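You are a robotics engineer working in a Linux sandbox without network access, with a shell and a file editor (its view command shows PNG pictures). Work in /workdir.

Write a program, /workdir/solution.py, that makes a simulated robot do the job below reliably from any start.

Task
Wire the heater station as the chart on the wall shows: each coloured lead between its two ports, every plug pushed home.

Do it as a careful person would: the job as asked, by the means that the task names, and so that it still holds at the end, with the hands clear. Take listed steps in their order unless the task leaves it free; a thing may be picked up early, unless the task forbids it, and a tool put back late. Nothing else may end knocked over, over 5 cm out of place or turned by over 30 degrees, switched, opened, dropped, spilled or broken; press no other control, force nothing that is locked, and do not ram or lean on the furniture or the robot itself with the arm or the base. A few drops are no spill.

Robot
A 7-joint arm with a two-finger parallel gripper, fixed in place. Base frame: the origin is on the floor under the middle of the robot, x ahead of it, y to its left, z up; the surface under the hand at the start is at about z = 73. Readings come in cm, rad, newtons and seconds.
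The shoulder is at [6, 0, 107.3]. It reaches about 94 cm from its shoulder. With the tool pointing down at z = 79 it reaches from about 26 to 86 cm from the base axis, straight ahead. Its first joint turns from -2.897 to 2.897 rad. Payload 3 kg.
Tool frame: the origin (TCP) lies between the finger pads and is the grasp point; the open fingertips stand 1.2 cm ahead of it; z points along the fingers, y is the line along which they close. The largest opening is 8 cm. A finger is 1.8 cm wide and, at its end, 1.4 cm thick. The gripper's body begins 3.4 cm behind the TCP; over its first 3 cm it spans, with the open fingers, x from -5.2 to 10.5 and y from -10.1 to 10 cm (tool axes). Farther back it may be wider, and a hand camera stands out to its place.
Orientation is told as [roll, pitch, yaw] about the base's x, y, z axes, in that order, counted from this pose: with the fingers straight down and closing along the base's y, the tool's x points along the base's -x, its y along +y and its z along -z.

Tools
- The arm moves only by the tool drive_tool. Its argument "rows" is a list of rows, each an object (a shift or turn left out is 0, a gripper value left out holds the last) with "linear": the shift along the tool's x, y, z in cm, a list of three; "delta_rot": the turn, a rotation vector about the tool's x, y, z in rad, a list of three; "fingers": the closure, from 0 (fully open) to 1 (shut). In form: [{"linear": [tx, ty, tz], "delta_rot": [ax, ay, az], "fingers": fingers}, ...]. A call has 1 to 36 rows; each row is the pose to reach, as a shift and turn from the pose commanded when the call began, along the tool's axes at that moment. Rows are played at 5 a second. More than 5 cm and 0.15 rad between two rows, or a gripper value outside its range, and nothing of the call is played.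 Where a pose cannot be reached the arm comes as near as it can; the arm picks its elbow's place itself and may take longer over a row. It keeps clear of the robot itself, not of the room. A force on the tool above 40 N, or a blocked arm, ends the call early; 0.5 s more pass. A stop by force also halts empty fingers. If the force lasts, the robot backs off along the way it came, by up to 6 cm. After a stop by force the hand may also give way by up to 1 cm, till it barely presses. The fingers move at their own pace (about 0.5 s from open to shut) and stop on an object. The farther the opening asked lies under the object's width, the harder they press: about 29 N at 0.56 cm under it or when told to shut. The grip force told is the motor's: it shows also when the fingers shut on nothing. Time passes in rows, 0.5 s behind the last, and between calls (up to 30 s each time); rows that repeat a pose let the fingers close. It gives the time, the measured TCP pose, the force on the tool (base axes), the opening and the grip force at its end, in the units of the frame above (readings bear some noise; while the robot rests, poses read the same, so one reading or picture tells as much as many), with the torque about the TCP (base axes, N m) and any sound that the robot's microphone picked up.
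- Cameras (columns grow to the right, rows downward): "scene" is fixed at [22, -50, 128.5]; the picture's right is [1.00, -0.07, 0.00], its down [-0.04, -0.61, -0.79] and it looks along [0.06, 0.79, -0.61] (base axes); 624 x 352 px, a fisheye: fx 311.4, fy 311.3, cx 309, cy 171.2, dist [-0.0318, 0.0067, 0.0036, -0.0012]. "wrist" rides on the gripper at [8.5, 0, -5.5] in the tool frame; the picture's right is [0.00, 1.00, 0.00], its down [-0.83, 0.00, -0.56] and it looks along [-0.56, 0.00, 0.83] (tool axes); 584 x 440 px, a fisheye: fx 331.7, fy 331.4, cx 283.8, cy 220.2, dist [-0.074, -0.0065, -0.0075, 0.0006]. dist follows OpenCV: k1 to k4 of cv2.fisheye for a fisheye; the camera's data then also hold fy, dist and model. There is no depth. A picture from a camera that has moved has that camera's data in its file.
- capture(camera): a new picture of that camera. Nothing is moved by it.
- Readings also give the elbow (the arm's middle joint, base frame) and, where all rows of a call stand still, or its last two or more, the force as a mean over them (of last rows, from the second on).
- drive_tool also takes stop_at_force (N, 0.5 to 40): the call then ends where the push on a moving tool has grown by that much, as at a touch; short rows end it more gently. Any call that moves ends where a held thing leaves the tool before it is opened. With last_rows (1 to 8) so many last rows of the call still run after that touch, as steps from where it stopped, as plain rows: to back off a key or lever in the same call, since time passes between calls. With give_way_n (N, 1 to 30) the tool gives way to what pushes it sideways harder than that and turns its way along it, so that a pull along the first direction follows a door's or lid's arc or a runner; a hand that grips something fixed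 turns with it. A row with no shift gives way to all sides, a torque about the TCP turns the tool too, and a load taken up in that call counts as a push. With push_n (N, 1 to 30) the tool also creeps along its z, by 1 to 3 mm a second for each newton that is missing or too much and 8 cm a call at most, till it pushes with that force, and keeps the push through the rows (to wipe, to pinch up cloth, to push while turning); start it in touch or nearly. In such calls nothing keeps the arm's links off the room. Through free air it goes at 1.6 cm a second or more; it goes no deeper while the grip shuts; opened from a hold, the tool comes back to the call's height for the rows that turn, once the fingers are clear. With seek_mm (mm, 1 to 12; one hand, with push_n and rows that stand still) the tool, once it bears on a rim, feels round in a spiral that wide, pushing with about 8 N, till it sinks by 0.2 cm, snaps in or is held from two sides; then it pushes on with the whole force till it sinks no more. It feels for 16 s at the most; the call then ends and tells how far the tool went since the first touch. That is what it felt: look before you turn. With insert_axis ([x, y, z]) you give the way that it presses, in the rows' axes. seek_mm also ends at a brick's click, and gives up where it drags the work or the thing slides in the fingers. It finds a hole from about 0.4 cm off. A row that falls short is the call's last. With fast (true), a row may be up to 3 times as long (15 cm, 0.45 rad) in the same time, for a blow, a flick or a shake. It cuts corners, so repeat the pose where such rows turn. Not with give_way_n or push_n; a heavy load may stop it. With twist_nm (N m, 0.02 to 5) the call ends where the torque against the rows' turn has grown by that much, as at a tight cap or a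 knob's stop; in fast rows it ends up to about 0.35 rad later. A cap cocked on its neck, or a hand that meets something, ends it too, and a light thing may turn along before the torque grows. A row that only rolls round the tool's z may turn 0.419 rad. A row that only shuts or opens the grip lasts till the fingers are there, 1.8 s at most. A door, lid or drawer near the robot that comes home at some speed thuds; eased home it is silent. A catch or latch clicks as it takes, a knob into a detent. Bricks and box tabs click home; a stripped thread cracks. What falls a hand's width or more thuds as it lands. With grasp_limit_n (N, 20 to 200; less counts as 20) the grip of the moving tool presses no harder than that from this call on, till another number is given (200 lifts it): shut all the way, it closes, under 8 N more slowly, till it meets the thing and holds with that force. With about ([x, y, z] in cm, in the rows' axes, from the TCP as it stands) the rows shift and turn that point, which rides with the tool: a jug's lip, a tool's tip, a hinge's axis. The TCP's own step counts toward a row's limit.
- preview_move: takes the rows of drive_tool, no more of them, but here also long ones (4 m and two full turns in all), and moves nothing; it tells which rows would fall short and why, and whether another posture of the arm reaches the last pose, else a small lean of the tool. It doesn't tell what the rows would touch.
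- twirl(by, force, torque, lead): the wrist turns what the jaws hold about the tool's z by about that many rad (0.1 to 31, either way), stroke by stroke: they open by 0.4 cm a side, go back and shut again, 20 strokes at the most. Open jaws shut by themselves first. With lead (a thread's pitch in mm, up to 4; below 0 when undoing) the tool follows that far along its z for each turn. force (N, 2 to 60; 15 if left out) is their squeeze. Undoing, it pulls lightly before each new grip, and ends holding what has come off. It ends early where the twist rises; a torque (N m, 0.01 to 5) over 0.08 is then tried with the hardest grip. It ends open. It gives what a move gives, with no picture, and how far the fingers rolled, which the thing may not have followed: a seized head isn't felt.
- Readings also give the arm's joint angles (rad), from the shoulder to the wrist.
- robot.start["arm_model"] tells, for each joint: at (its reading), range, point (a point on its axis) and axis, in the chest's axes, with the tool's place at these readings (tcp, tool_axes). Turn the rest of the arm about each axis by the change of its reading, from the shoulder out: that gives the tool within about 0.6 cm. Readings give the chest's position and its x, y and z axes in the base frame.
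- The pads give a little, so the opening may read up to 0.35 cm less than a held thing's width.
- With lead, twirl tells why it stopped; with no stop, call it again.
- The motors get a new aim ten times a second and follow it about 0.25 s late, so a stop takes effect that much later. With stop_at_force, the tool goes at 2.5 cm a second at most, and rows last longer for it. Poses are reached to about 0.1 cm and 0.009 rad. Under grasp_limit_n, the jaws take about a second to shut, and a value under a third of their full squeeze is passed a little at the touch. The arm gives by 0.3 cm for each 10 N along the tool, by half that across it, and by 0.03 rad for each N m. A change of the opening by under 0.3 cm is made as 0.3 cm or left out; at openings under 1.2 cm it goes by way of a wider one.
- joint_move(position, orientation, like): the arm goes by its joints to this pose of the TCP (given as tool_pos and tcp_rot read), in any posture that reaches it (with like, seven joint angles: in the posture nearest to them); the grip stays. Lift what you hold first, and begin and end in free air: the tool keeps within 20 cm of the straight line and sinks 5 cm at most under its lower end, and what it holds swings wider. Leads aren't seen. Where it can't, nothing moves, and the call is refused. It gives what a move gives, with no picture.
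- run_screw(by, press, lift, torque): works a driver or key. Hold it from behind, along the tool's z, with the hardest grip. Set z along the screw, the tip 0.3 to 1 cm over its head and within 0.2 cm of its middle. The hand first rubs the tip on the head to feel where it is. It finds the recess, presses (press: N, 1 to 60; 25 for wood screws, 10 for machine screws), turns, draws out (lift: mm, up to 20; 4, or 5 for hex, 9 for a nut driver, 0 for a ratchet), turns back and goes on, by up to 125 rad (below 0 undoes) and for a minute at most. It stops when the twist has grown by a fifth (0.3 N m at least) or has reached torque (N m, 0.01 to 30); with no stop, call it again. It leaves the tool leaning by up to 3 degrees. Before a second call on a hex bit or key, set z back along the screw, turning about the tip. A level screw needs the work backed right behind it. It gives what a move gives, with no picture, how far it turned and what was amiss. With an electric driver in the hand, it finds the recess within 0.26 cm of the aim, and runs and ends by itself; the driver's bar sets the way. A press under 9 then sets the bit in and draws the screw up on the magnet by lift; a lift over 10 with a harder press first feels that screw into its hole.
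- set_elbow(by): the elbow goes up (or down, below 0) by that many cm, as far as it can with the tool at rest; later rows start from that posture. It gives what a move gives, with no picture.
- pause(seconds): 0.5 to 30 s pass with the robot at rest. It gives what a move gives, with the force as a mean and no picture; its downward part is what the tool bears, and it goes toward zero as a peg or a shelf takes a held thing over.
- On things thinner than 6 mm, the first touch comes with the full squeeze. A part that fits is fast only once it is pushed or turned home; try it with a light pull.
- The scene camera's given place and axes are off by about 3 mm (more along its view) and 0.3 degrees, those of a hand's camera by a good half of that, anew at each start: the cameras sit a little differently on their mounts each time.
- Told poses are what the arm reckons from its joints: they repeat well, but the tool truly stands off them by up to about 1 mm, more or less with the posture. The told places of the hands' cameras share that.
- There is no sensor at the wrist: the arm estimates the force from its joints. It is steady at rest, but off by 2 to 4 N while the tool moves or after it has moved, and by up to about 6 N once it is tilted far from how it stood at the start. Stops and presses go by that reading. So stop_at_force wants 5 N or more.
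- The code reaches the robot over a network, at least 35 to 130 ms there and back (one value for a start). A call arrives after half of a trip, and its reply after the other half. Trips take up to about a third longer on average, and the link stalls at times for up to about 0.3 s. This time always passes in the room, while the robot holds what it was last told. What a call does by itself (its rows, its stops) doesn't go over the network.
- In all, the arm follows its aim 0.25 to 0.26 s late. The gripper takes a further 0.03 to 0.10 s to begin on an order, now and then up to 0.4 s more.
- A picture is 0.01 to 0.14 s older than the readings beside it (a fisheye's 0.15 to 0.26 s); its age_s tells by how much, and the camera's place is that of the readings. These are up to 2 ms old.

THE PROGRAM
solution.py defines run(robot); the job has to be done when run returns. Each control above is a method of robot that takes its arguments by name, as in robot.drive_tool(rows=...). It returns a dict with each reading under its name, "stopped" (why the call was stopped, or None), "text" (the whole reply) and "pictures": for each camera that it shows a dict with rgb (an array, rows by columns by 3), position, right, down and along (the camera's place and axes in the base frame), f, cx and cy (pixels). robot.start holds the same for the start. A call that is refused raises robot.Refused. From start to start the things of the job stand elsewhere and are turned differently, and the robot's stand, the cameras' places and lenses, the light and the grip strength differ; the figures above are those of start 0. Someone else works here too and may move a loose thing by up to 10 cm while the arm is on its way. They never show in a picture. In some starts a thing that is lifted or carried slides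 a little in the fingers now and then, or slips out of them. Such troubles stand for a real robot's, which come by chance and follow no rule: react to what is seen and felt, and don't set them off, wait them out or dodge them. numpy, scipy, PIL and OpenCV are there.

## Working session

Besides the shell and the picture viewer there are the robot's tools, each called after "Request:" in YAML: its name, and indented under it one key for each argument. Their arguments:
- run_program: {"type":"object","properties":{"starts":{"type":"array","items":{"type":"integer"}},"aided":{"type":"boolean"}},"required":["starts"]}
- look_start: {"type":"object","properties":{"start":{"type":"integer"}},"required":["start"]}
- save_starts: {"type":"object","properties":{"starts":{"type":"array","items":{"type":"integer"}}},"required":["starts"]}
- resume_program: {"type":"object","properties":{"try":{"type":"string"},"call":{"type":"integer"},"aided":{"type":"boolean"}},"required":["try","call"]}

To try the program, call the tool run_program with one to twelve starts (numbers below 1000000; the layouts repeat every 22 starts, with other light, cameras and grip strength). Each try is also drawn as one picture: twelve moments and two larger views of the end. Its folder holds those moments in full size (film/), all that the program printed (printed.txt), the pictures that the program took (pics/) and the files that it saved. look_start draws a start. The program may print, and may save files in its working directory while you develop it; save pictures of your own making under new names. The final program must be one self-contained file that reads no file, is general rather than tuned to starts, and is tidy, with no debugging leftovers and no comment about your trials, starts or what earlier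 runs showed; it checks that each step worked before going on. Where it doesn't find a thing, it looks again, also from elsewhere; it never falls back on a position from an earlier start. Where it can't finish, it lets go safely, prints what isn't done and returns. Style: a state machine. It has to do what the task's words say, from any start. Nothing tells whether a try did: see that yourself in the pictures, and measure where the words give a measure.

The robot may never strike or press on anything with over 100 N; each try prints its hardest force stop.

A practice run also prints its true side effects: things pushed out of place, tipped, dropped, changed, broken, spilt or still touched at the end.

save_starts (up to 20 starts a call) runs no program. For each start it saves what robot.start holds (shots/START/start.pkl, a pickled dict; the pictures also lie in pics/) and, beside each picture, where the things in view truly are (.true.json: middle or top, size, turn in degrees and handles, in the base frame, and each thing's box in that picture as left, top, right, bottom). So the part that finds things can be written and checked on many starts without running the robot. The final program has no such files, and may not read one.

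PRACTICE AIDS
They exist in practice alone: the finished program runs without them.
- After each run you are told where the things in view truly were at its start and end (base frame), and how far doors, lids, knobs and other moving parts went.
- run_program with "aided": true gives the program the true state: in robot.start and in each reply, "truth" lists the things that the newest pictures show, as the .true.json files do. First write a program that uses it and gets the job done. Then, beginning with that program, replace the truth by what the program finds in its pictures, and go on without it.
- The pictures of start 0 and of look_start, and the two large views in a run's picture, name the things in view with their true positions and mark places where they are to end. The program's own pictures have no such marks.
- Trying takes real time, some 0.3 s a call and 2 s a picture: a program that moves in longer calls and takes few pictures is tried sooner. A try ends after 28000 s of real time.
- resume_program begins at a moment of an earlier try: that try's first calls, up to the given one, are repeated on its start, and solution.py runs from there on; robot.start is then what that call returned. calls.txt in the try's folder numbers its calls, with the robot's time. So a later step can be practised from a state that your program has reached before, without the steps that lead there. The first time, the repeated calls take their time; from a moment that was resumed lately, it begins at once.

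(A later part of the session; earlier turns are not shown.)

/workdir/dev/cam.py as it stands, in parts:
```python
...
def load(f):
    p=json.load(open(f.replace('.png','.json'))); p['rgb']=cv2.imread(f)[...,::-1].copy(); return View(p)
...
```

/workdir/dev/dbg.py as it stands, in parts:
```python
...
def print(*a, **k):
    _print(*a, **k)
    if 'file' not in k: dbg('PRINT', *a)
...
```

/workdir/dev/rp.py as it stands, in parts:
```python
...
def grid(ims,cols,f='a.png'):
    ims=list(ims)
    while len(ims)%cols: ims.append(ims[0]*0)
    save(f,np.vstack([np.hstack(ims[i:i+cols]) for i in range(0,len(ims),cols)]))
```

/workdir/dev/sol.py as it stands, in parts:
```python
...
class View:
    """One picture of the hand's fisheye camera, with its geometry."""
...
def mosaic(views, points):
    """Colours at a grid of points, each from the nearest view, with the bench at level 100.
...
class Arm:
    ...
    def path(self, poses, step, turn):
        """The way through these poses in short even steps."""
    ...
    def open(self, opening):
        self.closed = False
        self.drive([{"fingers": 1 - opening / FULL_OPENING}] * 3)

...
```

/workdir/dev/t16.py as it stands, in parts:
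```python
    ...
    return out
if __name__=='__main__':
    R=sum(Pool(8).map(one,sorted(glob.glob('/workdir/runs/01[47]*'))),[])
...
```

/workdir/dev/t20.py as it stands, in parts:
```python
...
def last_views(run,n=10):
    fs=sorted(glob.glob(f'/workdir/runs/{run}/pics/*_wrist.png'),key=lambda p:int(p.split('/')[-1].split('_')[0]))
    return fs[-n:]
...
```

Request:
run_program:
  starts: [2200,2223,2246,2279,2302,2325,2348,2371,2394,2418,2425,2451]

```text
start 2200: the program ran to its end; ended at 1259 s after 736 calls; force stops 0; side effects: none; picture: runs/025_start2200/film.png
truly, at the start (base frame, cm): red lead middle [76.4, -14.3, 73.3]; red plug middle [73.3, -0.9, 73.8], turned -3.0 degrees; red plug middle [78.1, -0.5, 73.8], turned -155.0 degrees; yellow lead middle [61.3, -36.3, 73.3]; yellow plug middle [59.1, -26.0, 73.6], turned -64.0 degrees; yellow plug middle [63.9, -26.1, 73.6], turned -154.0 degrees; blue lead middle [71.2, 23.2, 73.3]; blue plug middle [74.0, 9.7, 73.8], turned -127.0 degrees; blue plug middle [78.4, 11.5, 73.8], turned 17.0 degrees; green lead middle [63.4, 45.3, 73.3]; green plug middle [67.8, 35.7, 73.6], turned -100.0 degrees; green plug middle [71.6, 38.7, 73.6], turned -107.0 degrees; white lead middle [48.9, 0.4, 73.3]; white plug middle [54.1, -14.5, 73.7], turned -134.0 degrees; white plug middle [58.3, -12.3, 73.7], turned 20.0 degrees
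truly, at the end (base frame, cm): red lead middle [67.3, 23.2, 75.1]; red plug middle [79.3, 33.9, 77.2], turned 123.0 degrees; red plug middle [79.3, 11.6, 77.2], turned 90.0 degrees; yellow lead middle [75.2, 24.2, 75.0]; yellow plug middle [78.5, 16.8, 77.2], turned 91.0 degrees; yellow plug middle [78.5, 27.9, 77.2], turned 87.0 degrees; blue lead middle [68.3, -9.7, 74.7]; blue plug middle [79.3, 1.2, 77.2], turned 90.0 degrees; blue plug middle [79.3, -21.1, 77.2], turned -90.0 degrees; green lead middle [68.7, -9.6, 75.1]; green plug middle [78.5, -15.1, 77.2], turned 89.0 degrees; green plug middle [78.5, -4.0, 77.2], turned -90.0 degrees; white lead middle [66.8, -13.0, 74.6]; white plug middle [78.3, -32.1, 77.2], turned 82.0 degrees; white plug middle [78.3, 6.4, 77.2], turned -90.0 degrees
truly, parts that move: brown mailer left inner wall turns from 90 (shut) to 0 (open) degrees: 0 at the start, 0 to 0 on the way, 0 at the end
The chart shows, from left to right: red, yellow, yellow, red, white, blue, green, green, blue, white
All leads are wired as the chart shows.

start 2223: the program ran to its end; ended at 1381 s after 764 calls; force stops 0; side effects: none; picture: runs/025_start2223/film.png
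truly, at the start (base frame, cm): red lead middle [67.0, -27.2, 73.3]; red plug middle [72.4, -14.4, 73.8], turned -42.0 degrees; red plug middle [76.4, -17.0, 73.8], turned -67.0 degrees; yellow lead middle [48.4, -37.0, 73.3]; yellow plug middle [52.6, -27.2, 73.6], turned -99.0 degrees; yellow plug middle [56.4, -30.1, 73.6], turned 171.0 degrees; blue lead middle [64.8, 6.8, 73.4]; blue plug middle [65.3, -7.0, 73.8], turned 8.0 degrees; blue plug middle [70.0, -6.0, 73.8], turned -165.0 degrees; green lead middle [66.7, 22.8, 73.3]; green plug middle [65.1, 12.2, 73.7], turned 81.0 degrees; green plug middle [69.6, 12.7, 73.6], turned -166.0 degrees; white lead middle [58.7, 10.6, 73.4]; white plug middle [49.5, -2.6, 73.7], turned 154.0 degrees; white plug middle [53.9, -4.1, 73.7], turned 155.0 degrees
truly, at the end (base frame, cm): red lead middle [72.6, 19.8, 76.7]; red plug middle [79.3, 6.6, 77.2], turned -90.0 degrees; yellow lead middle [71.2, 19.9, 75.5]; yellow plug middle [78.5, 11.8, 77.2], turned -92.0 degrees; blue lead middle [68.8, -14.5, 74.8]; blue plug middle [79.3, -26.1, 77.2], turned -90.0 degrees; blue plug middle [79.3, -3.8, 77.2], turned -91.0 degrees; green lead middle [69.0, -14.3, 76.1]; green plug middle [78.5, -20.1, 77.2], turned -91.0 degrees; green plug middle [78.5, -9.0, 77.2], turned -90.0 degrees; white lead middle [66.9, -17.9, 74.3]; white plug middle [78.3, -37.1, 77.2], turned -85.0 degrees; white plug middle [78.3, 1.4, 77.2], turned 89.0 degrees
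truly, parts that move: brown mailer left inner wall turns from 90 (shut) to 0 (open) degrees: 0 at the start, 0 to 0 on the way, 0 at the end
The chart shows, from left to right: red, yellow, yellow, red, white, blue, green, green, blue, white
All leads are wired as the chart shows.

start 2246: the program ran to its end; ended at 1386 s after 807 calls; force stops 0; side effects: none; picture: runs/025_start2246/film.png
truly, at the start (base frame, cm): red lead middle [77.2, -31.0, 73.3]; red plug middle [71.9, -19.9, 73.8], turned 32.0 degrees; red plug middle [75.7, -17.1, 73.8], turned -63.0 degrees; yellow lead middle [59.0, -50.6, 73.3]; yellow plug middle [63.0, -40.8, 73.6], turned -97.0 degrees; yellow plug middle [66.9, -43.5, 73.6], turned 172.0 degrees; blue lead middle [74.6, 11.5, 73.4]; blue plug middle [67.9, -0.3, 73.8], turned -38.0 degrees; blue plug middle [72.3, -2.1, 73.8], turned -33.0 degrees; green lead middle [68.1, 19.6, 73.3]; green plug middle [65.0, 9.5, 73.6], turned -127.0 degrees; green plug middle [69.8, 9.2, 73.6], turned -83.0 degrees; white lead middle [52.6, -0.4, 73.3]; white plug middle [53.4, -16.2, 73.7], turned -150.0 degrees; white plug middle [58.1, -15.2, 73.7], turned 4.0 degrees
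truly, at the end (base frame, cm): red lead middle [70.9, 14.7, 75.7]; yellow lead middle [68.8, 12.9, 75.1]; yellow plug middle [78.5, 17.9, 77.2], turned 92.0 degrees; blue lead middle [67.2, -20.5, 74.8]; blue plug middle [79.3, -31.1, 77.2], turned -90.0 degrees; blue plug middle [79.3, -8.8, 77.2], turned 88.0 degrees; green lead middle [68.7, -19.7, 75.1]; green plug middle [78.5, -25.1, 77.2], turned -84.0 degrees; green plug middle [78.5, -14.0, 77.2], turned -61.0 degrees; white lead middle [66.7, -23.0, 74.6]; white plug middle [78.3, -42.1, 77.2], turned -88.0 degrees; white plug middle [78.3, -3.6, 77.2], turned 59.0 degrees
truly, parts that move: brown mailer left inner wall turns from 90 (shut) to 0 (open) degrees: 0 at the start, 0 to 0 on the way, 0 at the end; brown mailer left wall top turns from 90 (shut) to 0 (open) degrees: 0 at the start, 0 to 0 on the way, 0 at the end; brown mailer left outer wall turns from 90 (shut) to 0 (open) degrees: 0 at the start, 0 to 0 on the way, 0 at the end
The chart shows, from left to right: red, yellow, yellow, red, white, blue, green, green, blue, white
The red plug did not enter its port.
All leads are wired as the chart shows.

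start 2279: the program ran to its end; ended at 1529 s after 889 calls; force stops 0; side effects: none; picture: runs/025_start2279/film.png
truly, at the start (base frame, cm): red lead middle [69.7, -31.7, 73.3]; red plug middle [65.1, -18.6, 73.8], turned 0.0 degrees; red plug middle [69.8, -17.8, 73.8], turned -25.0 degrees; yellow lead middle [53.8, -40.3, 73.3]; yellow plug middle [54.1, -29.7, 73.6], turned -77.0 degrees; yellow plug middle [58.8, -30.9, 73.6], turned -168.0 degrees; blue lead middle [61.7, 10.0, 73.3]; blue plug middle [67.1, -2.7, 73.8], turned -103.0 degrees; blue plug middle [71.1, -0.1, 73.8], turned 3.0 degrees; green lead middle [45.3, 20.0, 73.3]; green plug middle [48.3, 9.8, 73.6], turned -92.0 degrees; green plug middle [52.5, 12.2, 73.6], turned -23.0 degrees; white lead middle [55.7, -0.4, 73.3]; white plug middle [55.3, -16.5, 73.7], turned -147.0 degrees; white plug middle [59.7, -14.6, 73.7], turned 18.0 degrees
truly, at the end (base frame, cm): red lead middle [68.6, 13.9, 76.5]; red plug middle [79.3, 1.6, 77.2], turned 103.0 degrees; red plug middle [79.3, 23.9, 77.2], turned -91.0 degrees; yellow lead middle [68.7, 12.4, 75.2]; yellow plug middle [78.5, 17.9, 77.2], turned 115.0 degrees; yellow plug middle [78.5, 6.8, 77.2], turned 91.0 degrees; blue lead middle [67.4, -20.1, 74.6]; blue plug middle [79.3, -31.1, 77.2], turned -90.0 degrees; blue plug middle [79.3, -8.8, 77.2], turned 91.0 degrees; green lead middle [68.7, -19.6, 75.1]; green plug middle [78.5, -25.1, 77.2], turned 81.0 degrees; green plug middle [78.5, -14.0, 77.2], turned -89.0 degrees; white lead middle [68.0, -21.3, 74.7]; white plug middle [78.3, -3.6, 77.2], turned -90.0 degrees; white plug middle [78.3, -42.1, 77.2], turned 91.0 degrees
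truly, parts that move: brown mailer left inner wall turns from 90 (shut) to 0 (open) degrees: 0 at the start, 0 to 0 on the way, 0 at the end
The chart shows, from left to right: red, yellow, yellow, red, white, blue, green, green, blue, white
All leads are wired as the chart shows.

start 2302: the program ran to its end; ended at 1386 s after 811 calls; force stops 0; side effects: none; picture: runs/025_start2302/film.png
truly, at the start (base frame, cm): red lead middle [63.3, -34.0, 73.3]; red plug middle [68.1, -21.1, 73.8], turned -39.0 degrees; red plug middle [72.2, -23.5, 73.8], turned -64.0 degrees; yellow lead middle [52.7, -45.4, 73.3]; yellow plug middle [55.2, -35.1, 73.6], turned -90.0 degrees; yellow plug middle [59.5, -37.2, 73.6], turned -179.0 degrees; blue lead middle [63.8, 15.3, 73.3]; blue plug middle [66.2, 1.8, 73.8], turned -130.0 degrees; blue plug middle [70.7, 3.4, 73.8], turned 3.0 degrees; green lead middle [72.0, 33.5, 73.3]; green plug middle [67.6, 23.9, 73.6], turned -150.0 degrees; green plug middle [72.3, 22.9, 73.6], turned -157.0 degrees; white lead middle [51.7, 1.1, 73.3]; white plug middle [52.1, -14.7, 73.7], turned -152.0 degrees; white plug middle [56.8, -13.9, 73.7], turned 2.0 degrees
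truly, at the end (base frame, cm): red lead middle [67.3, 7.5, 74.7]; red plug middle [79.3, 18.9, 77.2], turned 93.0 degrees; red plug middle [79.3, -3.4, 77.2], turned 93.0 degrees; yellow lead middle [68.8, 7.5, 75.0]; yellow plug middle [78.5, 12.9, 77.2], turned -90.0 degrees; yellow plug middle [78.5, 1.8, 77.2], turned 92.0 degrees; blue lead middle [67.9, -23.7, 76.3]; blue plug middle [79.3, -13.8, 77.2], turned 91.0 degrees; blue plug middle [79.3, -36.1, 77.2], turned -90.0 degrees; green lead middle [70.8, -24.3, 75.0]; green plug middle [78.5, -30.1, 77.2], turned -90.0 degrees; green plug middle [78.5, -19.0, 77.2], turned -92.0 degrees; white lead middle [66.8, -28.0, 74.5]; white plug middle [78.3, -47.1, 77.2], turned -90.0 degrees; white plug middle [78.3, -8.6, 77.2], turned 93.0 degrees
truly, parts that move: brown mailer left inner wall turns from 90 (shut) to 0 (open) degrees: 0 at the start, 0 to 0 on the way, 0 at the end
The chart shows, from left to right: red, yellow, yellow, red, white, blue, green, green, blue, white
All leads are wired as the chart shows.

start 2325: the program ran to its end; ended at 1451 s after 841 calls; force stops 0; side effects: none; picture: runs/025_start2325/film.png
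truly, at the start (base frame, cm): red lead middle [74.0, -20.3, 73.3]; red plug middle [72.8, -6.5, 73.8], turned -14.0 degrees; red plug middle [77.6, -6.9, 73.8], turned -39.0 degrees; yellow lead middle [53.9, -18.7, 73.3]; yellow plug middle [46.1, -11.5, 73.6], turned -28.0 degrees; yellow plug middle [50.1, -8.8, 73.6], turned -118.0 degrees; blue lead middle [76.7, 31.4, 73.3]; blue plug middle [72.8, 18.5, 73.8], turned -179.0 degrees; blue plug middle [77.4, 17.4, 73.8], turned -18.0 degrees; green lead middle [57.7, 33.4, 73.3]; green plug middle [53.4, 23.7, 73.6], turned -149.0 degrees; green plug middle [58.1, 22.8, 73.6], turned -156.0 degrees; white lead middle [46.3, 16.7, 73.3]; white plug middle [46.9, 0.9, 73.7], turned -151.0 degrees; white plug middle [51.6, 1.8, 73.7], turned 3.0 degrees
truly, at the end (base frame, cm): red lead middle [67.2, 22.6, 74.8]; red plug middle [79.3, 33.9, 77.2], turned -112.0 degrees; red plug middle [79.3, 11.6, 77.2], turned 92.0 degrees; yellow lead middle [68.8, 22.3, 75.1]; yellow plug middle [78.5, 27.9, 77.2], turned -86.0 degrees; yellow plug middle [78.5, 16.8, 77.2], turned 91.0 degrees; blue lead middle [67.5, -8.6, 75.1]; blue plug middle [79.3, 1.2, 77.2], turned 92.0 degrees; blue plug middle [79.3, -21.1, 77.2], turned 90.0 degrees; green lead middle [69.2, -8.8, 76.0]; green plug middle [78.5, -4.0, 77.2], turned 90.0 degrees; green plug middle [78.5, -15.1, 77.2], turned -74.0 degrees; white lead middle [67.2, -13.1, 74.8]; white plug middle [78.3, 6.4, 77.2], turned -84.0 degrees; white plug middle [78.3, -32.1, 77.2], turned -93.0 degrees
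truly, parts that move: brown mailer left inner wall turns from 90 (shut) to 0 (open) degrees: 0 at the start, 0 to 0 on the way, 0 at the end; brown mailer left wall top turns from 90 (shut) to 0 (open) degrees: 0 at the start, 0 to 0 on the way, 0 at the end; brown mailer left front ear turns from 90 (shut) to 0 (open) degrees: -0 at the start, -0 to -0 on the way, -0 at the end
The chart shows, from left to right: red, yellow, yellow, red, white, blue, green, green, blue, white
The yellow lead is not as it was seen from above.
The yellow lead is not as it was seen from above.
All leads are wired as the chart shows.

start 2348: the program ran to its end; ended at 2239 s after 1321 calls; force stops 0; side effects: hs white b on the floor; picture: runs/025_start2348/film.png
truly, at the start (base frame, cm): red lead middle [62.7, -31.6, 73.3]; red plug middle [65.3, -18.1, 73.8], turned -23.0 degrees; red plug middle [69.7, -19.8, 73.8], turned -88.0 degrees; yellow lead middle [52.8, -36.2, 73.3]; yellow plug middle [47.4, -27.2, 73.6], turned -57.0 degrees; yellow plug middle [52.0, -25.7, 73.6], turned -123.0 degrees; blue lead middle [62.4, 9.2, 73.3]; blue plug middle [68.4, -3.2, 73.8], turned -113.0 degrees; blue plug middle [72.2, -0.4, 73.8], turned 18.0 degrees; green lead middle [55.4, 25.9, 73.3]; green plug middle [50.1, 16.8, 73.6], turned -140.0 degrees; green plug middle [54.7, 15.4, 73.6], turned -152.0 degrees; white lead middle [54.9, -13.8, 73.3]; white plug middle [58.8, -29.2, 73.7], turned -114.0 degrees; white plug middle [63.4, -27.1, 73.8], turned 128.0 degrees
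truly, at the end (base frame, cm): red lead middle [70.3, 15.1, 75.6]; red plug middle [79.3, 1.6, 77.2], turned -91.0 degrees; red plug middle [79.3, 23.9, 77.2], turned 90.0 degrees; yellow lead middle [68.8, 12.3, 75.1]; yellow plug middle [78.5, 17.9, 77.2], turned 99.0 degrees; yellow plug middle [78.5, 6.8, 77.2], turned -92.0 degrees; blue lead middle [67.3, -20.1, 74.8]; blue plug middle [79.3, -31.1, 77.2], turned -88.0 degrees; blue plug middle [79.3, -8.8, 77.2], turned 94.0 degrees; green lead middle [68.8, -19.7, 75.1]; green plug middle [78.5, -25.1, 77.2], turned -89.0 degrees; green plug middle [78.5, -14.0, 77.2], turned -72.0 degrees; white lead middle [16.5, -24.1, 2.0]; white plug middle [13.9, -10.7, 5.3], turned -36.0 degrees
truly, parts that move: brown mailer left inner wall turns from 90 (shut) to 0 (open) degrees: 0 at the start, 0 to 0 on the way, 0 at the end; brown mailer left back ear turns from 90 (shut) to 0 (open) degrees: 0 at the start, 0 to 0 on the way, 0 at the end; brown mailer left front ear turns from 90 (shut) to 0 (open) degrees: -0 at the start, -0 to -0 on the way, -0 at the end; brown mailer left wall top turns from 90 (shut) to 0 (open) degrees: 0 at the start, 0 to 0 on the way, 0 at the end
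The chart shows, from left to right: red, yellow, yellow, red, white, blue, green, green, blue, white
The yellow lead is not as it was seen from above.
The yellow lead is not as it was seen from above.
Not done: the white plug is not home in port 5 from the left; the white plug is not home in port 10 from the left.

start 2371: the program ran to its end; ended at 1397 s after 784 calls; force stops 0; side effects: none; picture: runs/025_start2371/film.png
truly, at the start (base frame, cm): red lead middle [69.6, -29.3, 73.3]; red plug middle [68.4, -15.6, 73.8], turned -14.0 degrees; red plug middle [73.1, -16.0, 73.8], turned -39.0 degrees; yellow lead middle [60.5, -47.5, 73.3]; yellow plug middle [54.5, -38.8, 73.6], turned -41.0 degrees; yellow plug middle [58.9, -37.0, 73.6], turned -131.0 degrees; blue lead middle [64.4, 14.7, 73.4]; blue plug middle [67.3, 1.2, 73.8], turned 21.0 degrees; blue plug middle [71.7, 3.1, 73.8], turned 22.0 degrees; green lead middle [61.0, 24.6, 73.3]; green plug middle [54.6, 16.2, 73.6], turned -134.0 degrees; green plug middle [59.0, 14.3, 73.6], turned -151.0 degrees; white lead middle [54.3, -7.9, 73.3]; white plug middle [56.5, -23.5, 73.7], turned -145.0 degrees; white plug middle [61.0, -22.2, 73.7], turned 9.0 degrees
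truly, at the end (base frame, cm): red lead middle [67.4, 8.4, 75.2]; red plug middle [79.3, -3.4, 77.2], turned -91.0 degrees; red plug middle [79.3, 18.9, 77.2], turned -85.0 degrees; yellow lead middle [74.9, 8.3, 74.8]; yellow plug middle [78.5, 1.8, 77.2], turned -96.0 degrees; yellow plug middle [78.5, 12.9, 77.2], turned -92.0 degrees; blue lead middle [67.7, -24.4, 75.7]; blue plug middle [79.3, -13.8, 77.2], turned 91.0 degrees; blue plug middle [79.3, -36.1, 77.2], turned 85.0 degrees; green lead middle [68.8, -24.6, 75.5]; green plug middle [78.5, -19.0, 77.2], turned -91.0 degrees; green plug middle [78.5, -30.1, 77.2], turned 102.0 degrees; white lead middle [66.8, -27.7, 74.5]; white plug middle [78.3, -47.1, 77.3], turned -96.0 degrees; white plug middle [78.3, -8.6, 77.2], turned 92.0 degrees
truly, parts that move: brown mailer left inner wall turns from 90 (shut) to 0 (open) degrees: 0 at the start, 0 to 0 on the way, 0 at the end
The chart shows, from left to right: red, yellow, yellow, red, white, blue, green, green, blue, white
All leads are wired as the chart shows.

start 2394: the program ran to its end; ended at 1483 s after 838 calls; force stops 0; side effects: none; picture: runs/025_start2394/film.png
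truly, at the start (base frame, cm): red lead middle [67.7, -33.8, 73.3]; red plug middle [69.7, -19.8, 73.8], turned -32.0 degrees; red plug middle [73.9, -22.1, 73.8], turned -83.0 degrees; yellow lead middle [57.1, -48.8, 73.3]; yellow plug middle [58.5, -38.3, 73.6], turned -91.0 degrees; yellow plug middle [63.0, -40.0, 73.6], turned 176.0 degrees; blue lead middle [76.4, 12.3, 73.3]; blue plug middle [71.5, -0.1, 73.8], turned 176.0 degrees; blue plug middle [76.0, -1.7, 73.8], turned -24.0 degrees; green lead middle [64.5, 29.6, 73.3]; green plug middle [57.4, 21.7, 73.6], turned -166.0 degrees; green plug middle [61.6, 19.4, 73.6], turned -174.0 degrees; white lead middle [58.8, -2.8, 73.3]; white plug middle [59.8, -18.6, 73.7], turned -149.0 degrees; white plug middle [64.5, -17.6, 73.7], turned 5.0 degrees
truly, at the end (base frame, cm): red lead middle [67.6, 8.4, 75.1]; red plug middle [79.3, -3.4, 77.2], turned -91.0 degrees; red plug middle [79.3, 18.9, 77.2], turned -90.0 degrees; yellow lead middle [68.8, 7.2, 75.2]; yellow plug middle [78.5, 12.9, 77.2], turned 86.0 degrees; yellow plug middle [78.5, 1.8, 77.2], turned -132.0 degrees; blue lead middle [67.5, -23.9, 75.3]; blue plug middle [79.3, -13.8, 77.2], turned -88.0 degrees; blue plug middle [79.3, -36.1, 77.2], turned -90.0 degrees; green lead middle [68.8, -24.8, 75.0]; green plug middle [78.5, -30.1, 77.2], turned -90.0 degrees; green plug middle [78.5, -19.0, 77.2], turned -89.0 degrees; white lead middle [67.7, -27.9, 75.0]; white plug middle [78.3, -8.6, 77.2], turned -90.0 degrees; white plug middle [78.3, -47.1, 77.2], turned -78.0 degrees
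truly, parts that move: brown mailer left inner wall turns from 90 (shut) to 0 (open) degrees: 0 at the start, 0 to 0 on the way, 0 at the end
The chart shows, from left to right: red, yellow, yellow, red, white, blue, green, green, blue, white
LAY_ASIDE was cut short: the arm fell short of its aim
All leads are wired as the chart shows.

start 2418: the program ran to its end; ended at 2050 s after 1134 calls; force stops 1, the hardest at 40 N; side effects: none; picture: runs/025_start2418/film.png
truly, at the start (base frame, cm): red lead middle [77.3, -17.3, 73.3]; red plug middle [72.9, -5.3, 73.8], turned 22.0 degrees; red plug middle [77.2, -3.2, 73.8], turned -114.0 degrees; yellow lead middle [61.5, -36.4, 73.3]; yellow plug middle [56.5, -27.1, 73.6], turned -47.0 degrees; yellow plug middle [61.1, -25.8, 73.6], turned -137.0 degrees; blue lead middle [74.9, 22.8, 73.3]; blue plug middle [71.9, 9.7, 73.8], turned -175.0 degrees; blue plug middle [76.6, 9.0, 73.8], turned -13.0 degrees; green lead middle [65.4, 31.3, 73.3]; green plug middle [57.3, 24.5, 73.6], turned -174.0 degrees; green plug middle [61.2, 21.6, 73.6], turned 178.0 degrees; white lead middle [55.1, 8.9, 73.3]; white plug middle [55.5, -6.9, 73.7], turned -152.0 degrees; white plug middle [60.2, -6.1, 73.7], turned 2.0 degrees
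truly, at the end (base frame, cm): red lead middle [71.9, 24.5, 76.3]; red plug middle [79.3, 33.9, 77.2], turned 90.0 degrees; red plug middle [79.3, 11.6, 77.2], turned -102.0 degrees; yellow lead middle [68.8, 22.2, 75.1]; yellow plug middle [78.5, 27.9, 77.2], turned 101.0 degrees; yellow plug middle [78.5, 16.8, 77.2], turned 93.0 degrees; blue lead middle [67.7, -9.1, 74.6]; blue plug middle [79.3, 1.2, 77.2], turned 90.0 degrees; blue plug middle [79.3, -21.1, 77.2], turned -93.0 degrees; green lead middle [75.1, -7.7, 75.1]; green plug middle [78.5, -4.0, 77.2], turned 77.0 degrees; green plug middle [78.5, -15.1, 77.2], turned 87.0 degrees; white lead middle [66.7, -13.0, 74.5]; white plug middle [78.3, -32.1, 77.1], turned -3.0 degrees; white plug middle [78.3, 6.4, 77.2], turned 74.0 degrees
truly, parts that move: brown mailer left inner wall turns from 90 (shut) to 0 (open) degrees: 0 at the start, 0 to 0 on the way, 0 at the end
The chart shows, from left to right: red, yellow, yellow, red, white, blue, green, green, blue, white
CARRY was cut short: the arm fell short of its aim
All leads are wired as the chart shows.

start 2425: the program ran to its end; ended at 1465 s after 837 calls; force stops 0; side effects: none; picture: runs/025_start2425/film.png
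truly, at the start (base frame, cm): red lead middle [69.5, -30.8, 73.3]; red plug middle [68.4, -16.9, 73.8], turned -16.0 degrees; red plug middle [73.0, -17.9, 73.8], turned -95.0 degrees; yellow lead middle [67.9, -45.9, 73.3]; yellow plug middle [64.8, -35.8, 73.6], turned -69.0 degrees; yellow plug middle [69.6, -35.4, 73.6], turned -148.0 degrees; blue lead middle [70.7, 7.7, 73.4]; blue plug middle [70.5, -5.6, 73.8], turned -170.0 degrees; blue plug middle [74.8, -5.8, 73.8], turned -169.0 degrees; green lead middle [52.0, 21.8, 73.3]; green plug middle [54.9, 11.6, 73.6], turned -108.0 degrees; green plug middle [59.1, 14.0, 73.6], turned -116.0 degrees; white lead middle [60.8, 1.8, 73.4]; white plug middle [49.9, -9.8, 73.7], turned -36.0 degrees; white plug middle [53.9, -12.3, 73.7], turned -36.0 degrees
truly, at the end (base frame, cm): red lead middle [69.1, 13.1, 74.6]; red plug middle [79.3, 1.6, 77.2], turned -92.0 degrees; red plug middle [79.3, 23.9, 77.2], turned -123.0 degrees; yellow lead middle [72.1, 15.5, 75.4]; yellow plug middle [78.5, 6.8, 77.2], turned -92.0 degrees; yellow plug middle [78.5, 17.9, 77.2], turned -90.0 degrees; blue lead middle [68.0, -19.6, 74.5]; blue plug middle [79.3, -31.1, 77.2], turned 88.0 degrees; blue plug middle [79.3, -8.8, 77.2], turned -89.0 degrees; green lead middle [68.8, -19.3, 75.0]; green plug middle [78.5, -25.1, 77.2], turned 85.0 degrees; green plug middle [78.5, -14.0, 77.2], turned 89.0 degrees; white lead middle [66.9, -23.0, 74.4]; white plug middle [78.3, -42.1, 77.2], turned -88.0 degrees; white plug middle [78.3, -3.6, 77.2], turned -90.0 degrees
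truly, parts that move: brown mailer left inner wall turns from 90 (shut) to 0 (open) degrees: 0 at the start, 0 to 0 on the way, 0 at the end
The chart shows, from left to right: red, yellow, yellow, red, white, blue, green, green, blue, white
All leads are wired as the chart shows.

start 2451: the program ran to its end; ended at 1482 s after 876 calls; force stops 0; side effects: none; picture: runs/025_start2451/film.png
truly, at the start (base frame, cm): red lead middle [71.0, -27.2, 73.3]; red plug middle [72.4, -13.4, 73.8], turned -26.0 degrees; red plug middle [77.0, -14.8, 73.8], turned -50.0 degrees; yellow lead middle [56.8, -48.1, 73.3]; yellow plug middle [60.5, -38.2, 73.6], turned -96.0 degrees; yellow plug middle [64.5, -40.9, 73.6], turned 174.0 degrees; blue lead middle [67.0, 14.3, 73.3]; blue plug middle [69.2, 0.7, 73.8], turned -130.0 degrees; blue plug middle [73.7, 2.3, 73.8], turned 2.0 degrees; green lead middle [45.5, 24.2, 73.3]; green plug middle [50.1, 14.6, 73.6], turned -99.0 degrees; green plug middle [53.8, 17.6, 73.6], turned -107.0 degrees; white lead middle [45.0, 3.5, 73.3]; white plug middle [47.4, -12.1, 73.7], turned -144.0 degrees; white plug middle [51.9, -10.6, 73.7], turned 10.0 degrees
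truly, at the end (base frame, cm): red lead middle [73.0, 13.8, 74.7]; red plug middle [79.3, 23.9, 77.2], turned 89.0 degrees; red plug middle [79.3, 1.6, 77.2], turned -90.0 degrees; yellow lead middle [75.2, 14.0, 75.4]; yellow plug middle [78.5, 17.9, 77.2], turned 89.0 degrees; blue lead middle [67.4, -20.0, 74.6]; blue plug middle [79.3, -31.1, 77.2], turned -89.0 degrees; blue plug middle [79.3, -8.8, 77.2], turned 90.0 degrees; green lead middle [69.1, -18.6, 76.0]; green plug middle [78.5, -25.1, 77.2], turned 88.0 degrees; white lead middle [67.3, -23.2, 74.6]; white plug middle [78.3, -3.6, 77.2], turned 94.0 degrees; white plug middle [78.3, -42.1, 77.2], turned -76.0 degrees
truly, parts that move: brown mailer left inner wall turns from 90 (shut) to 0 (open) degrees: 0 at the start, 0 to 0 on the way, 0 at the end; brown mailer left wall top turns from 90 (shut) to 0 (open) degrees: 0 at the start, 0 to 0 on the way, 0 at the end; brown mailer left outer wall turns from 90 (shut) to 0 (open) degrees: 0 at the start, 0 to 0 on the way, 0 at the end
The chart shows, from left to right: red, yellow, yellow, red, white, blue, green, green, blue, white
All leads are wired as the chart shows.
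```

```bash
cd /workdir/dev; cat rp.py | head -70; cat > t21.py <<'E'
import sys,glob,json,numpy as np
run=sys.argv[1]
fs=sorted(glob.glob(f'/workdir/runs/{run}/pics/*_wrist.json'),key=lambda p:int(p.split('/')[-1].split('_')[0]))
print(len(fs)); print(open(fs[5]).read()[:600])
E
python t21.py 025_start2348
```

```text
from sol import *
import pickle,json,glob
from PIL import Image
np.set_printoptions(suppress=True,precision=2,linewidth=190)
def save(f,im): cv2.imwrite(f,np.ascontiguousarray(np.clip(im,0,255).astype(np.uint8)[...,::-1]))
class Run:
    def __init__(s,name):
        s.dir=f'/workdir/runs/{name}'; d=pickle.load(open(s.dir+'/log.pkl','rb')); s.__dict__.update(d)
        files=sorted(glob.glob(s.dir+'/pics/*wrist.png'),key=lambda f:int(f.split('/')[-1].split('_')[0]))
        caps=[r for r in s.log if r['call'][0]=='capture']
        s.nv=3 if name.startswith('011') else 4
        s.files={r['n']:f for r,f in zip(caps,files[-len(caps):])}
        if s.station: s.st=Station(Face(*s.station[:2]),s.station[2],s.station[3])
    def width(s,n):
        return next((r['grip_width'] for r in s.log[:n][::-1] if 'grip_width' in r),8.0)
    def view(s,n):
        f=s.files[n]; j=json.load(open(f[:-4]+'.json')); j['rgb']=np.array(Image.open(f).convert('RGB'))
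        return View(j,s.shift,s.balance,s.width(n))
    def between(s,a,b): return [n for n in s.files if a<=n<=b]
    def show(s,ns,cols=3,sc=0.7,out='a.png'):
        ims=[]
        for n in ns:
            im=cv2.resize(cv2.imread(s.files[n])[::-1,::-1].copy(),None,fx=sc,fy=sc,interpolation=cv2.INTER_AREA if sc<1 else cv2.INTER_CUBIC)
            cv2.putText(im,str(n),(5,18),0,.6,(0,255,255),1); ims.append(im)
        while len(ims)%cols: ims.append(ims[0]*0)
        cv2.imwrite(out,np.vstack([np.hstack(ims[i:i+cols]) for i in range(0,len(ims),cols)]))
    def moves(s,a,b):
        for r in s.log[a-1:b]:
            if 'tool_pos' in r: print(r['n'],r['time'],r['call'][0],len(r['call'][1].get('rows',[])),r['tool_pos'],r['tcp_rot'],'F',r['force'],'w',r['grip_width'],r['joint angles'],r['stopped'] or '')
    def bench(s,n,filled=()):
        ns=[k for k in s.files if k<=n][-s.nv:]; st=s.st; st.filled=set(filled); face=st.face
        reach = st.half + BENCH_MARGIN
        corners = face.at([-reach, reach, -reach, reach], [0, 0, WORK_DEPTH + 10, WORK_DEPTH + 10], 0)
        V=[s.view(k) for k in ns]; p=Plan(V,corners.min(0),corners.max(0),0.1,face); p.views=V
        return Bench(p,st,0.25)
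    def local(s,n,place,h=0.65,filled=()):
        V=[s.view(n)]; s.st.filled=set(filled); place=np.array(place,float); p=Plan(V,place-11,place+11,0.06,s.st.face,h); p.views=V
        return Bench(p,s.st,-0.1)
COL={'red':(255,0,0),'blue':(0,80,255),'yellow':(255,255,0),'green':(0,255,0),'white':(255,255,255)}
def draw(b,both=True):
    p=b.plan; im,_=mosaic(p.views,p.points); lay=np.zeros_like(im)
    for c in COLOURS:
        lay+=p.layers[c][...,None]*np.array(COL[c])*0.35+p.mask(c,1.5)[...,None]*np.array(COL[c])*0.65
    lay[~p.seen]=(60,0,60)
    im=np.ascontiguousarray(np.clip(im*1.2,0,255).astype(np.uint8))
    for c,ps in b.plugs.items():
        for q in ps:
            a,e=[tuple(np.round((v[:2]-p.low)/p.cell).astype(int)[::-1]) for v in (q.centre,q.centre+3*q.axis)]
            cv2.arrowedLine(im,a,e,(255,0,255),1)
    return np.vstack([im[::-1,::-1],lay[::-1,::-1]]) if both else im[::-1,::-1]
def overlay(v,c,cw,ax,S=3,box=(170,130,130),gain=1.5):
    im=np.clip(v.rgb*gain,0,255).astype(np.uint8); im=cv2.resize(im,None,fx=S,fy=S,interpolation=cv2.INTER_CUBIC)
    for cl,_,_ in plug_bodies(c,cw,ax):
        for p in along_outline(v,cl,30)[0]: cv2.circle(im,tuple(np.round((p+.5)*S-.5).astype(int)),1,(255,0,255),-1)
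    u=(v.project(cw)*S).astype(int)+300; im=np.pad(im,((300,300),(300,300),(0,0)))
    return im[u[1]-box[0]:u[1]+box[1],u[0]-box[2]:u[0]+box[2]][::-1,::-1]
def held(r,n,c,pitch=20):
    v=r.view(n); T=np.radians(pitch); exp=0.5*barrel_axis(T)+(1.58-RADIUS[c])*barrel_axis(T+np.pi/2)
    cen,p,share=fit_held_plug(v,c,exp,T); print(n,c,cen,round(np.degrees(p),1),round(share,2))
    return overlay(v,c,v.tool_place+v.tool_axes@cen,v.tool_axes@barrel_axis(p))
def seated(r,n,i):
    v=r.view(n); c=r.st.colours[i]; port=r.st.ports[i]; gap,share=fit_seated_plug(v,c,port,r.st.face); print(n,c,round(gap,2),round(share,2))
    return overlay(v,c,port-(1.5+gap)*r.st.face.normal,r.st.face.normal)
def grid(ims,cols,f='a.png'):
    ims=list(ims)
    while len(ims)%cols: ims.append(ims[0]*0)
    save(f,np.vstack([np.hstack(ims[i:i+cols]) for i in range(0,len(ims),cols)]))
250
{"position": [46.38, -0.02, 110.59], "right": [-0.0013, 1.0, -0.0021], "down": [0.8977, 0.0021, 0.4406], "along": [0.4406, -0.0012, -0.8977], "f": 331.7, "cx": 283.8, "cy": 220.2, "fy": 331.4, "dist": [-0.074, -0.0065, -0.0075, 0.0006], "model": "fisheye", "age_s": 0.221}
```

View /workdir/runs/025_start2348/film.png

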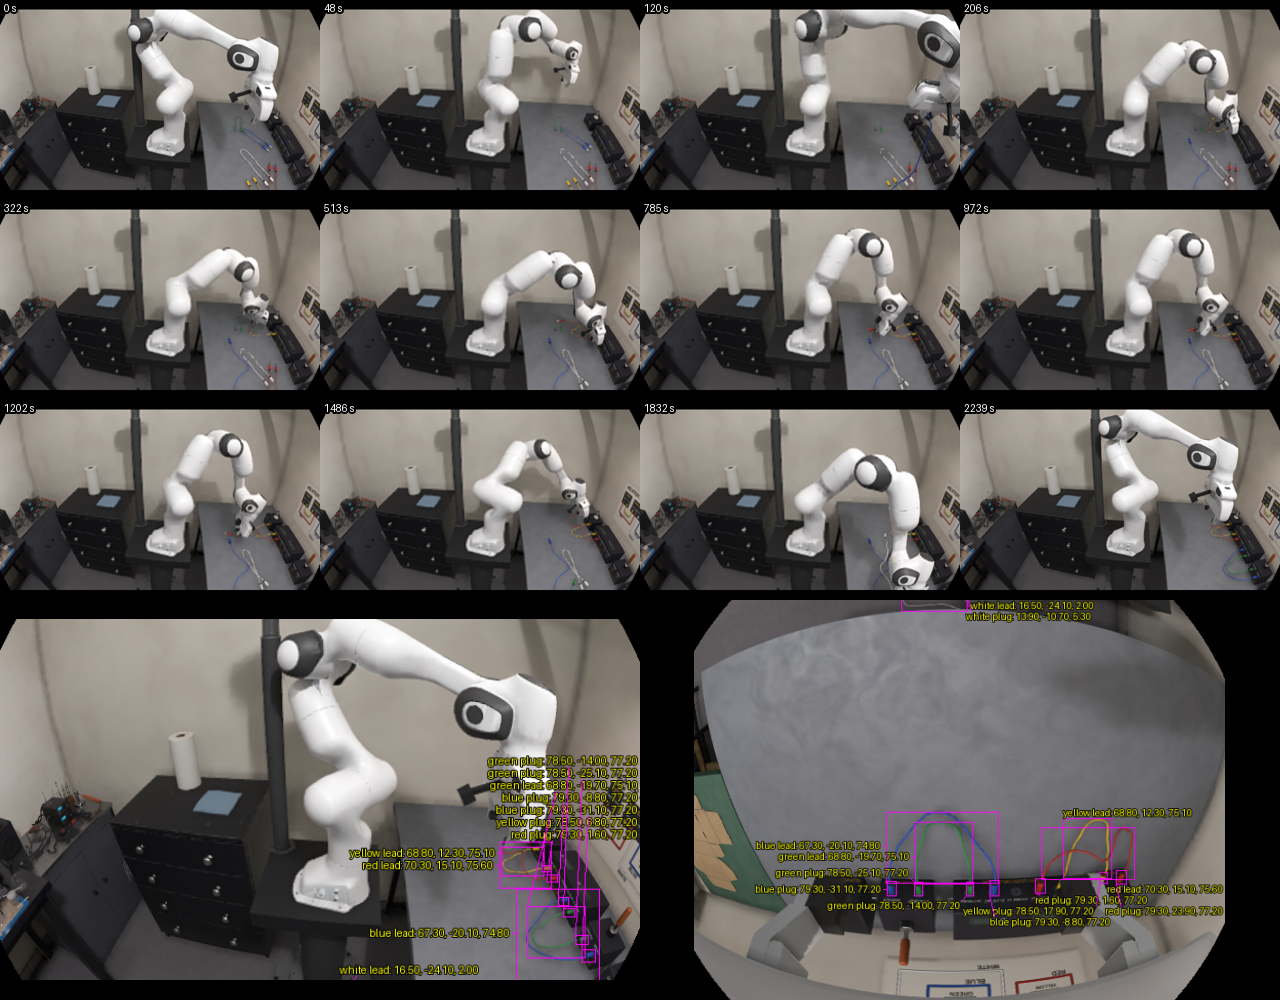

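```bash
cd /workdir/dev; cat > sv.py <<'E'
"""survey mosaics from a run's pictures alone"""
import sys,glob,json
from rp import *
def pics(run):
    fs=sorted(glob.glob(f'/workdir/runs/{run}/pics/*_wrist.png'),key=lambda p:int(p.split('/')[-1].split('_')[0]))
    out=[]
    for f in fs:
        if not __import__('os').path.exists(f[:-4]+'.json'): continue
        j=json.load(open(f[:-4]+'.json')); out.append((int(f.split('/')[-1].split('_')[0]),f,j))
    return out
def view(p,w=8.0):
    j=dict(p[2]); j['rgb']=np.array(Image.open(p[1]).convert('RGB')); return View(j,np.zeros(3),np.ones(3),w)
def surveys(run):
    P=pics(run); S=[]; cur=[]
    for p in P[17:]:
        if p[2]['position'][2]>108 and abs(p[2]['along'][2]+0.8977)<0.02:
            cur.append(p)
            if len(cur)==4: S.append(cur); cur=[]
        else: cur=[]
    return S
def top(views,x0=24,x1=82,y0=-66,y1=50,cell=0.2):
    x,y=np.meshgrid(np.arange(x1,x0,-cell),np.arange(y1,y0,-cell),indexing='ij')
    im,_=mosaic(views,np.stack([x,y,np.full_like(x,73.5)],-1)); return np.ascontiguousarray(np.clip(im*1.15,0,255).astype(np.uint8))
if __name__=='__main__':
    S=surveys(sys.argv[1]); print(len(S),[s[0][0] for s in S])
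    sel=[int(a) for a in sys.argv[2].split(',')] if len(sys.argv)>2 else range(len(S))
    ims=[]
    for k in sel:
        im=top([view(p) for p in S[k]]); cv2.putText(im,f'{k}: {S[k][0][0]}',(5,18),0,.6,(0,255,255),1); ims.append(im)
    grid(ims,2 if len(ims)<7 else 3)
E
python sv.py 025_start2348 0,1,2,3,4,5,6,7,8,9,10,11,12,13,14
```

```text
39 [52, 103, 167, 184, 207, 246, 304, 373, 407, 445, 481, 518, 554, 591, 627, 663, 699, 735, 771, 811, 821, 860, 870, 881, 894, 954, 1000, 1055, 1110, 1149, 1217, 1274, 1288, 1298, 1313, 1323, 1333, 1343, 1353]
```

View /workdir/dev/a.png

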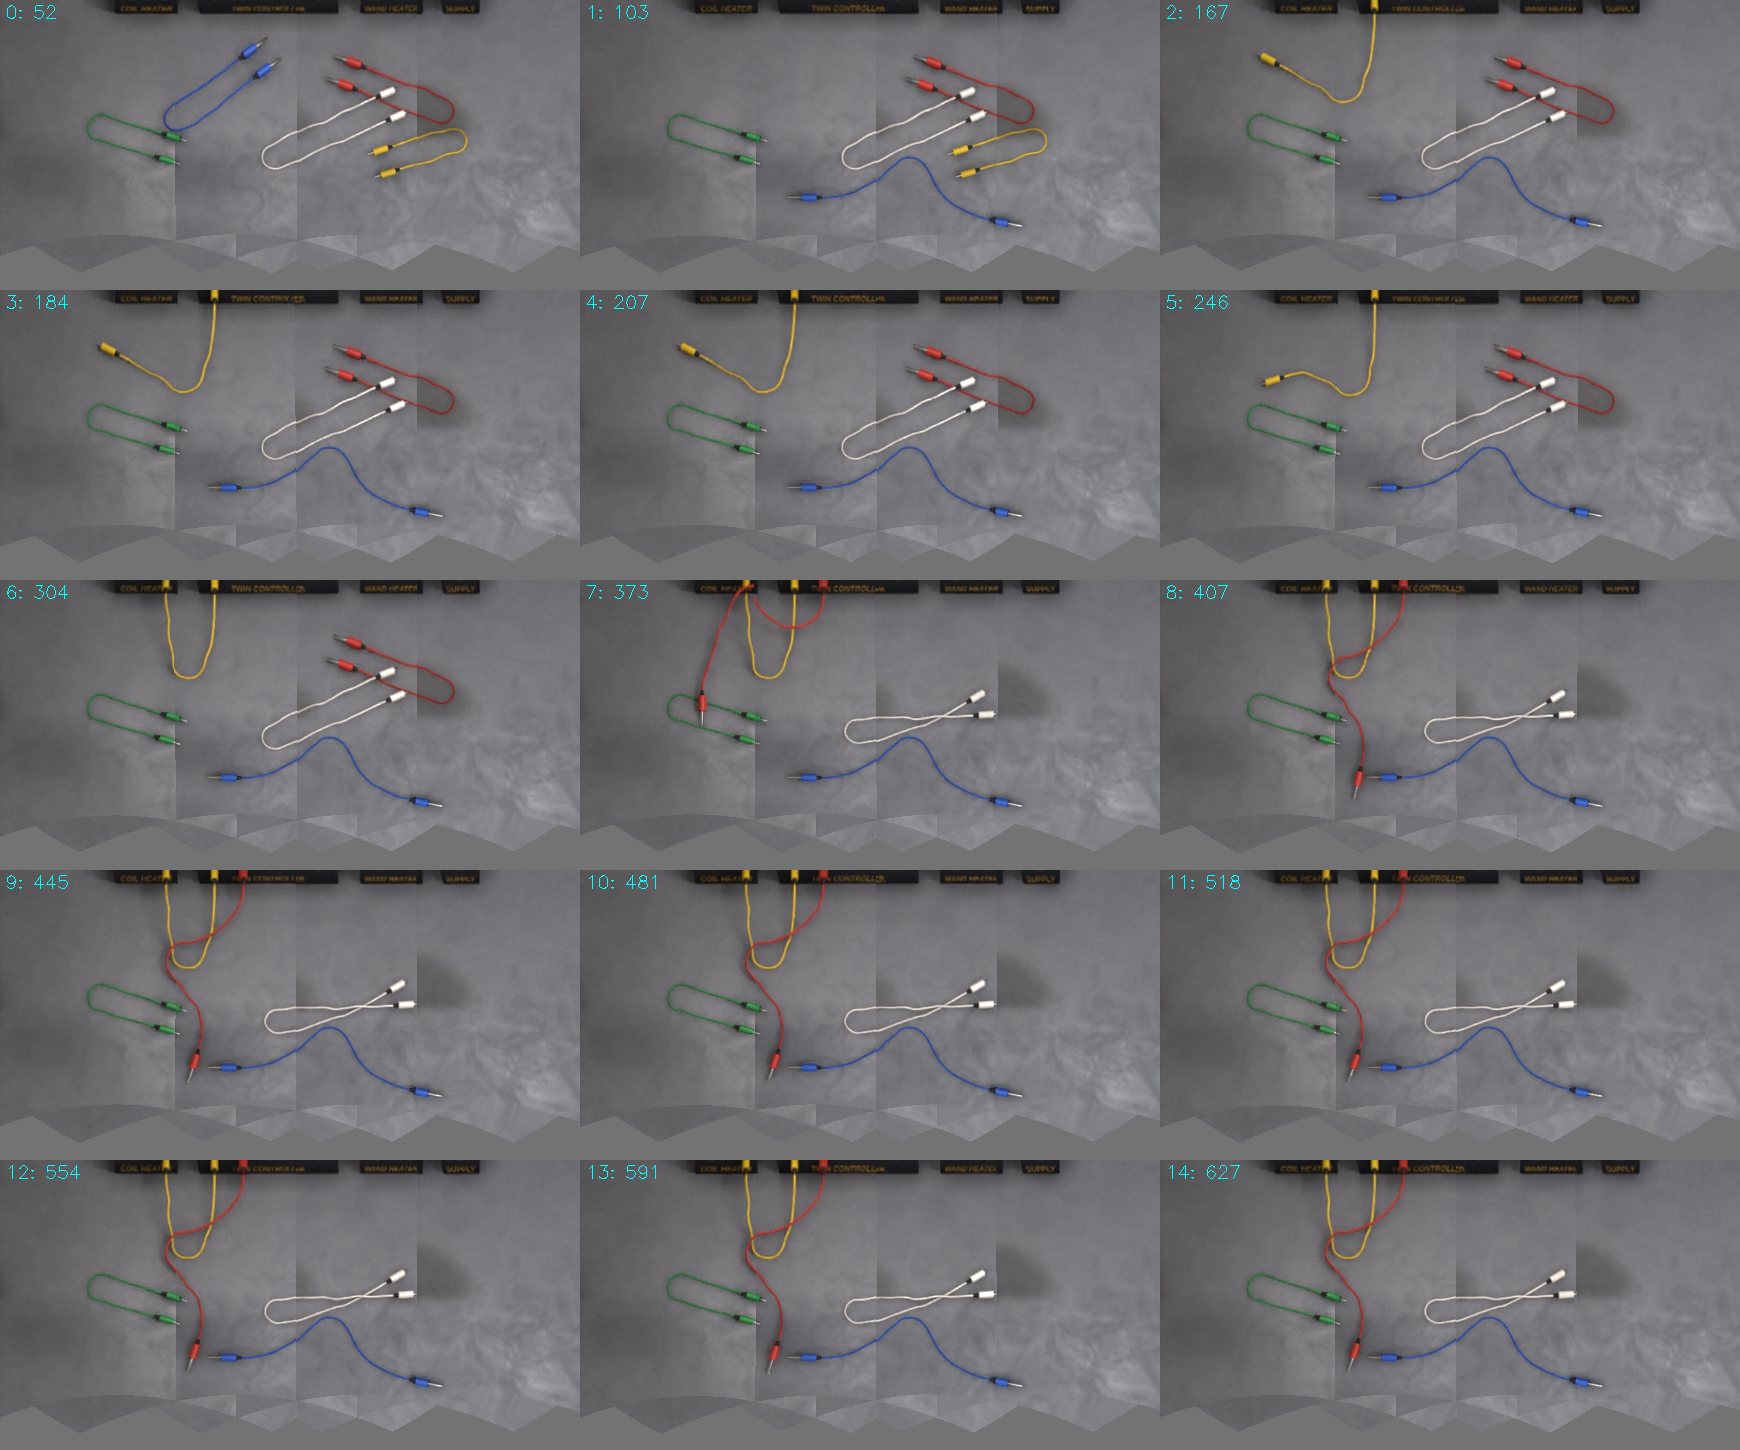

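```bash
cd /workdir/dev; python sv.py 025_start2348 18,19,20,21,22,23,24,25,26,27,28,29,30,31,32
```

```text
39 [52, 103, 167, 184, 207, 246, 304, 373, 407, 445, 481, 518, 554, 591, 627, 663, 699, 735, 771, 811, 821, 860, 870, 881, 894, 954, 1000, 1055, 1110, 1149, 1217, 1274, 1288, 1298, 1313, 1323, 1333, 1343, 1353]
```

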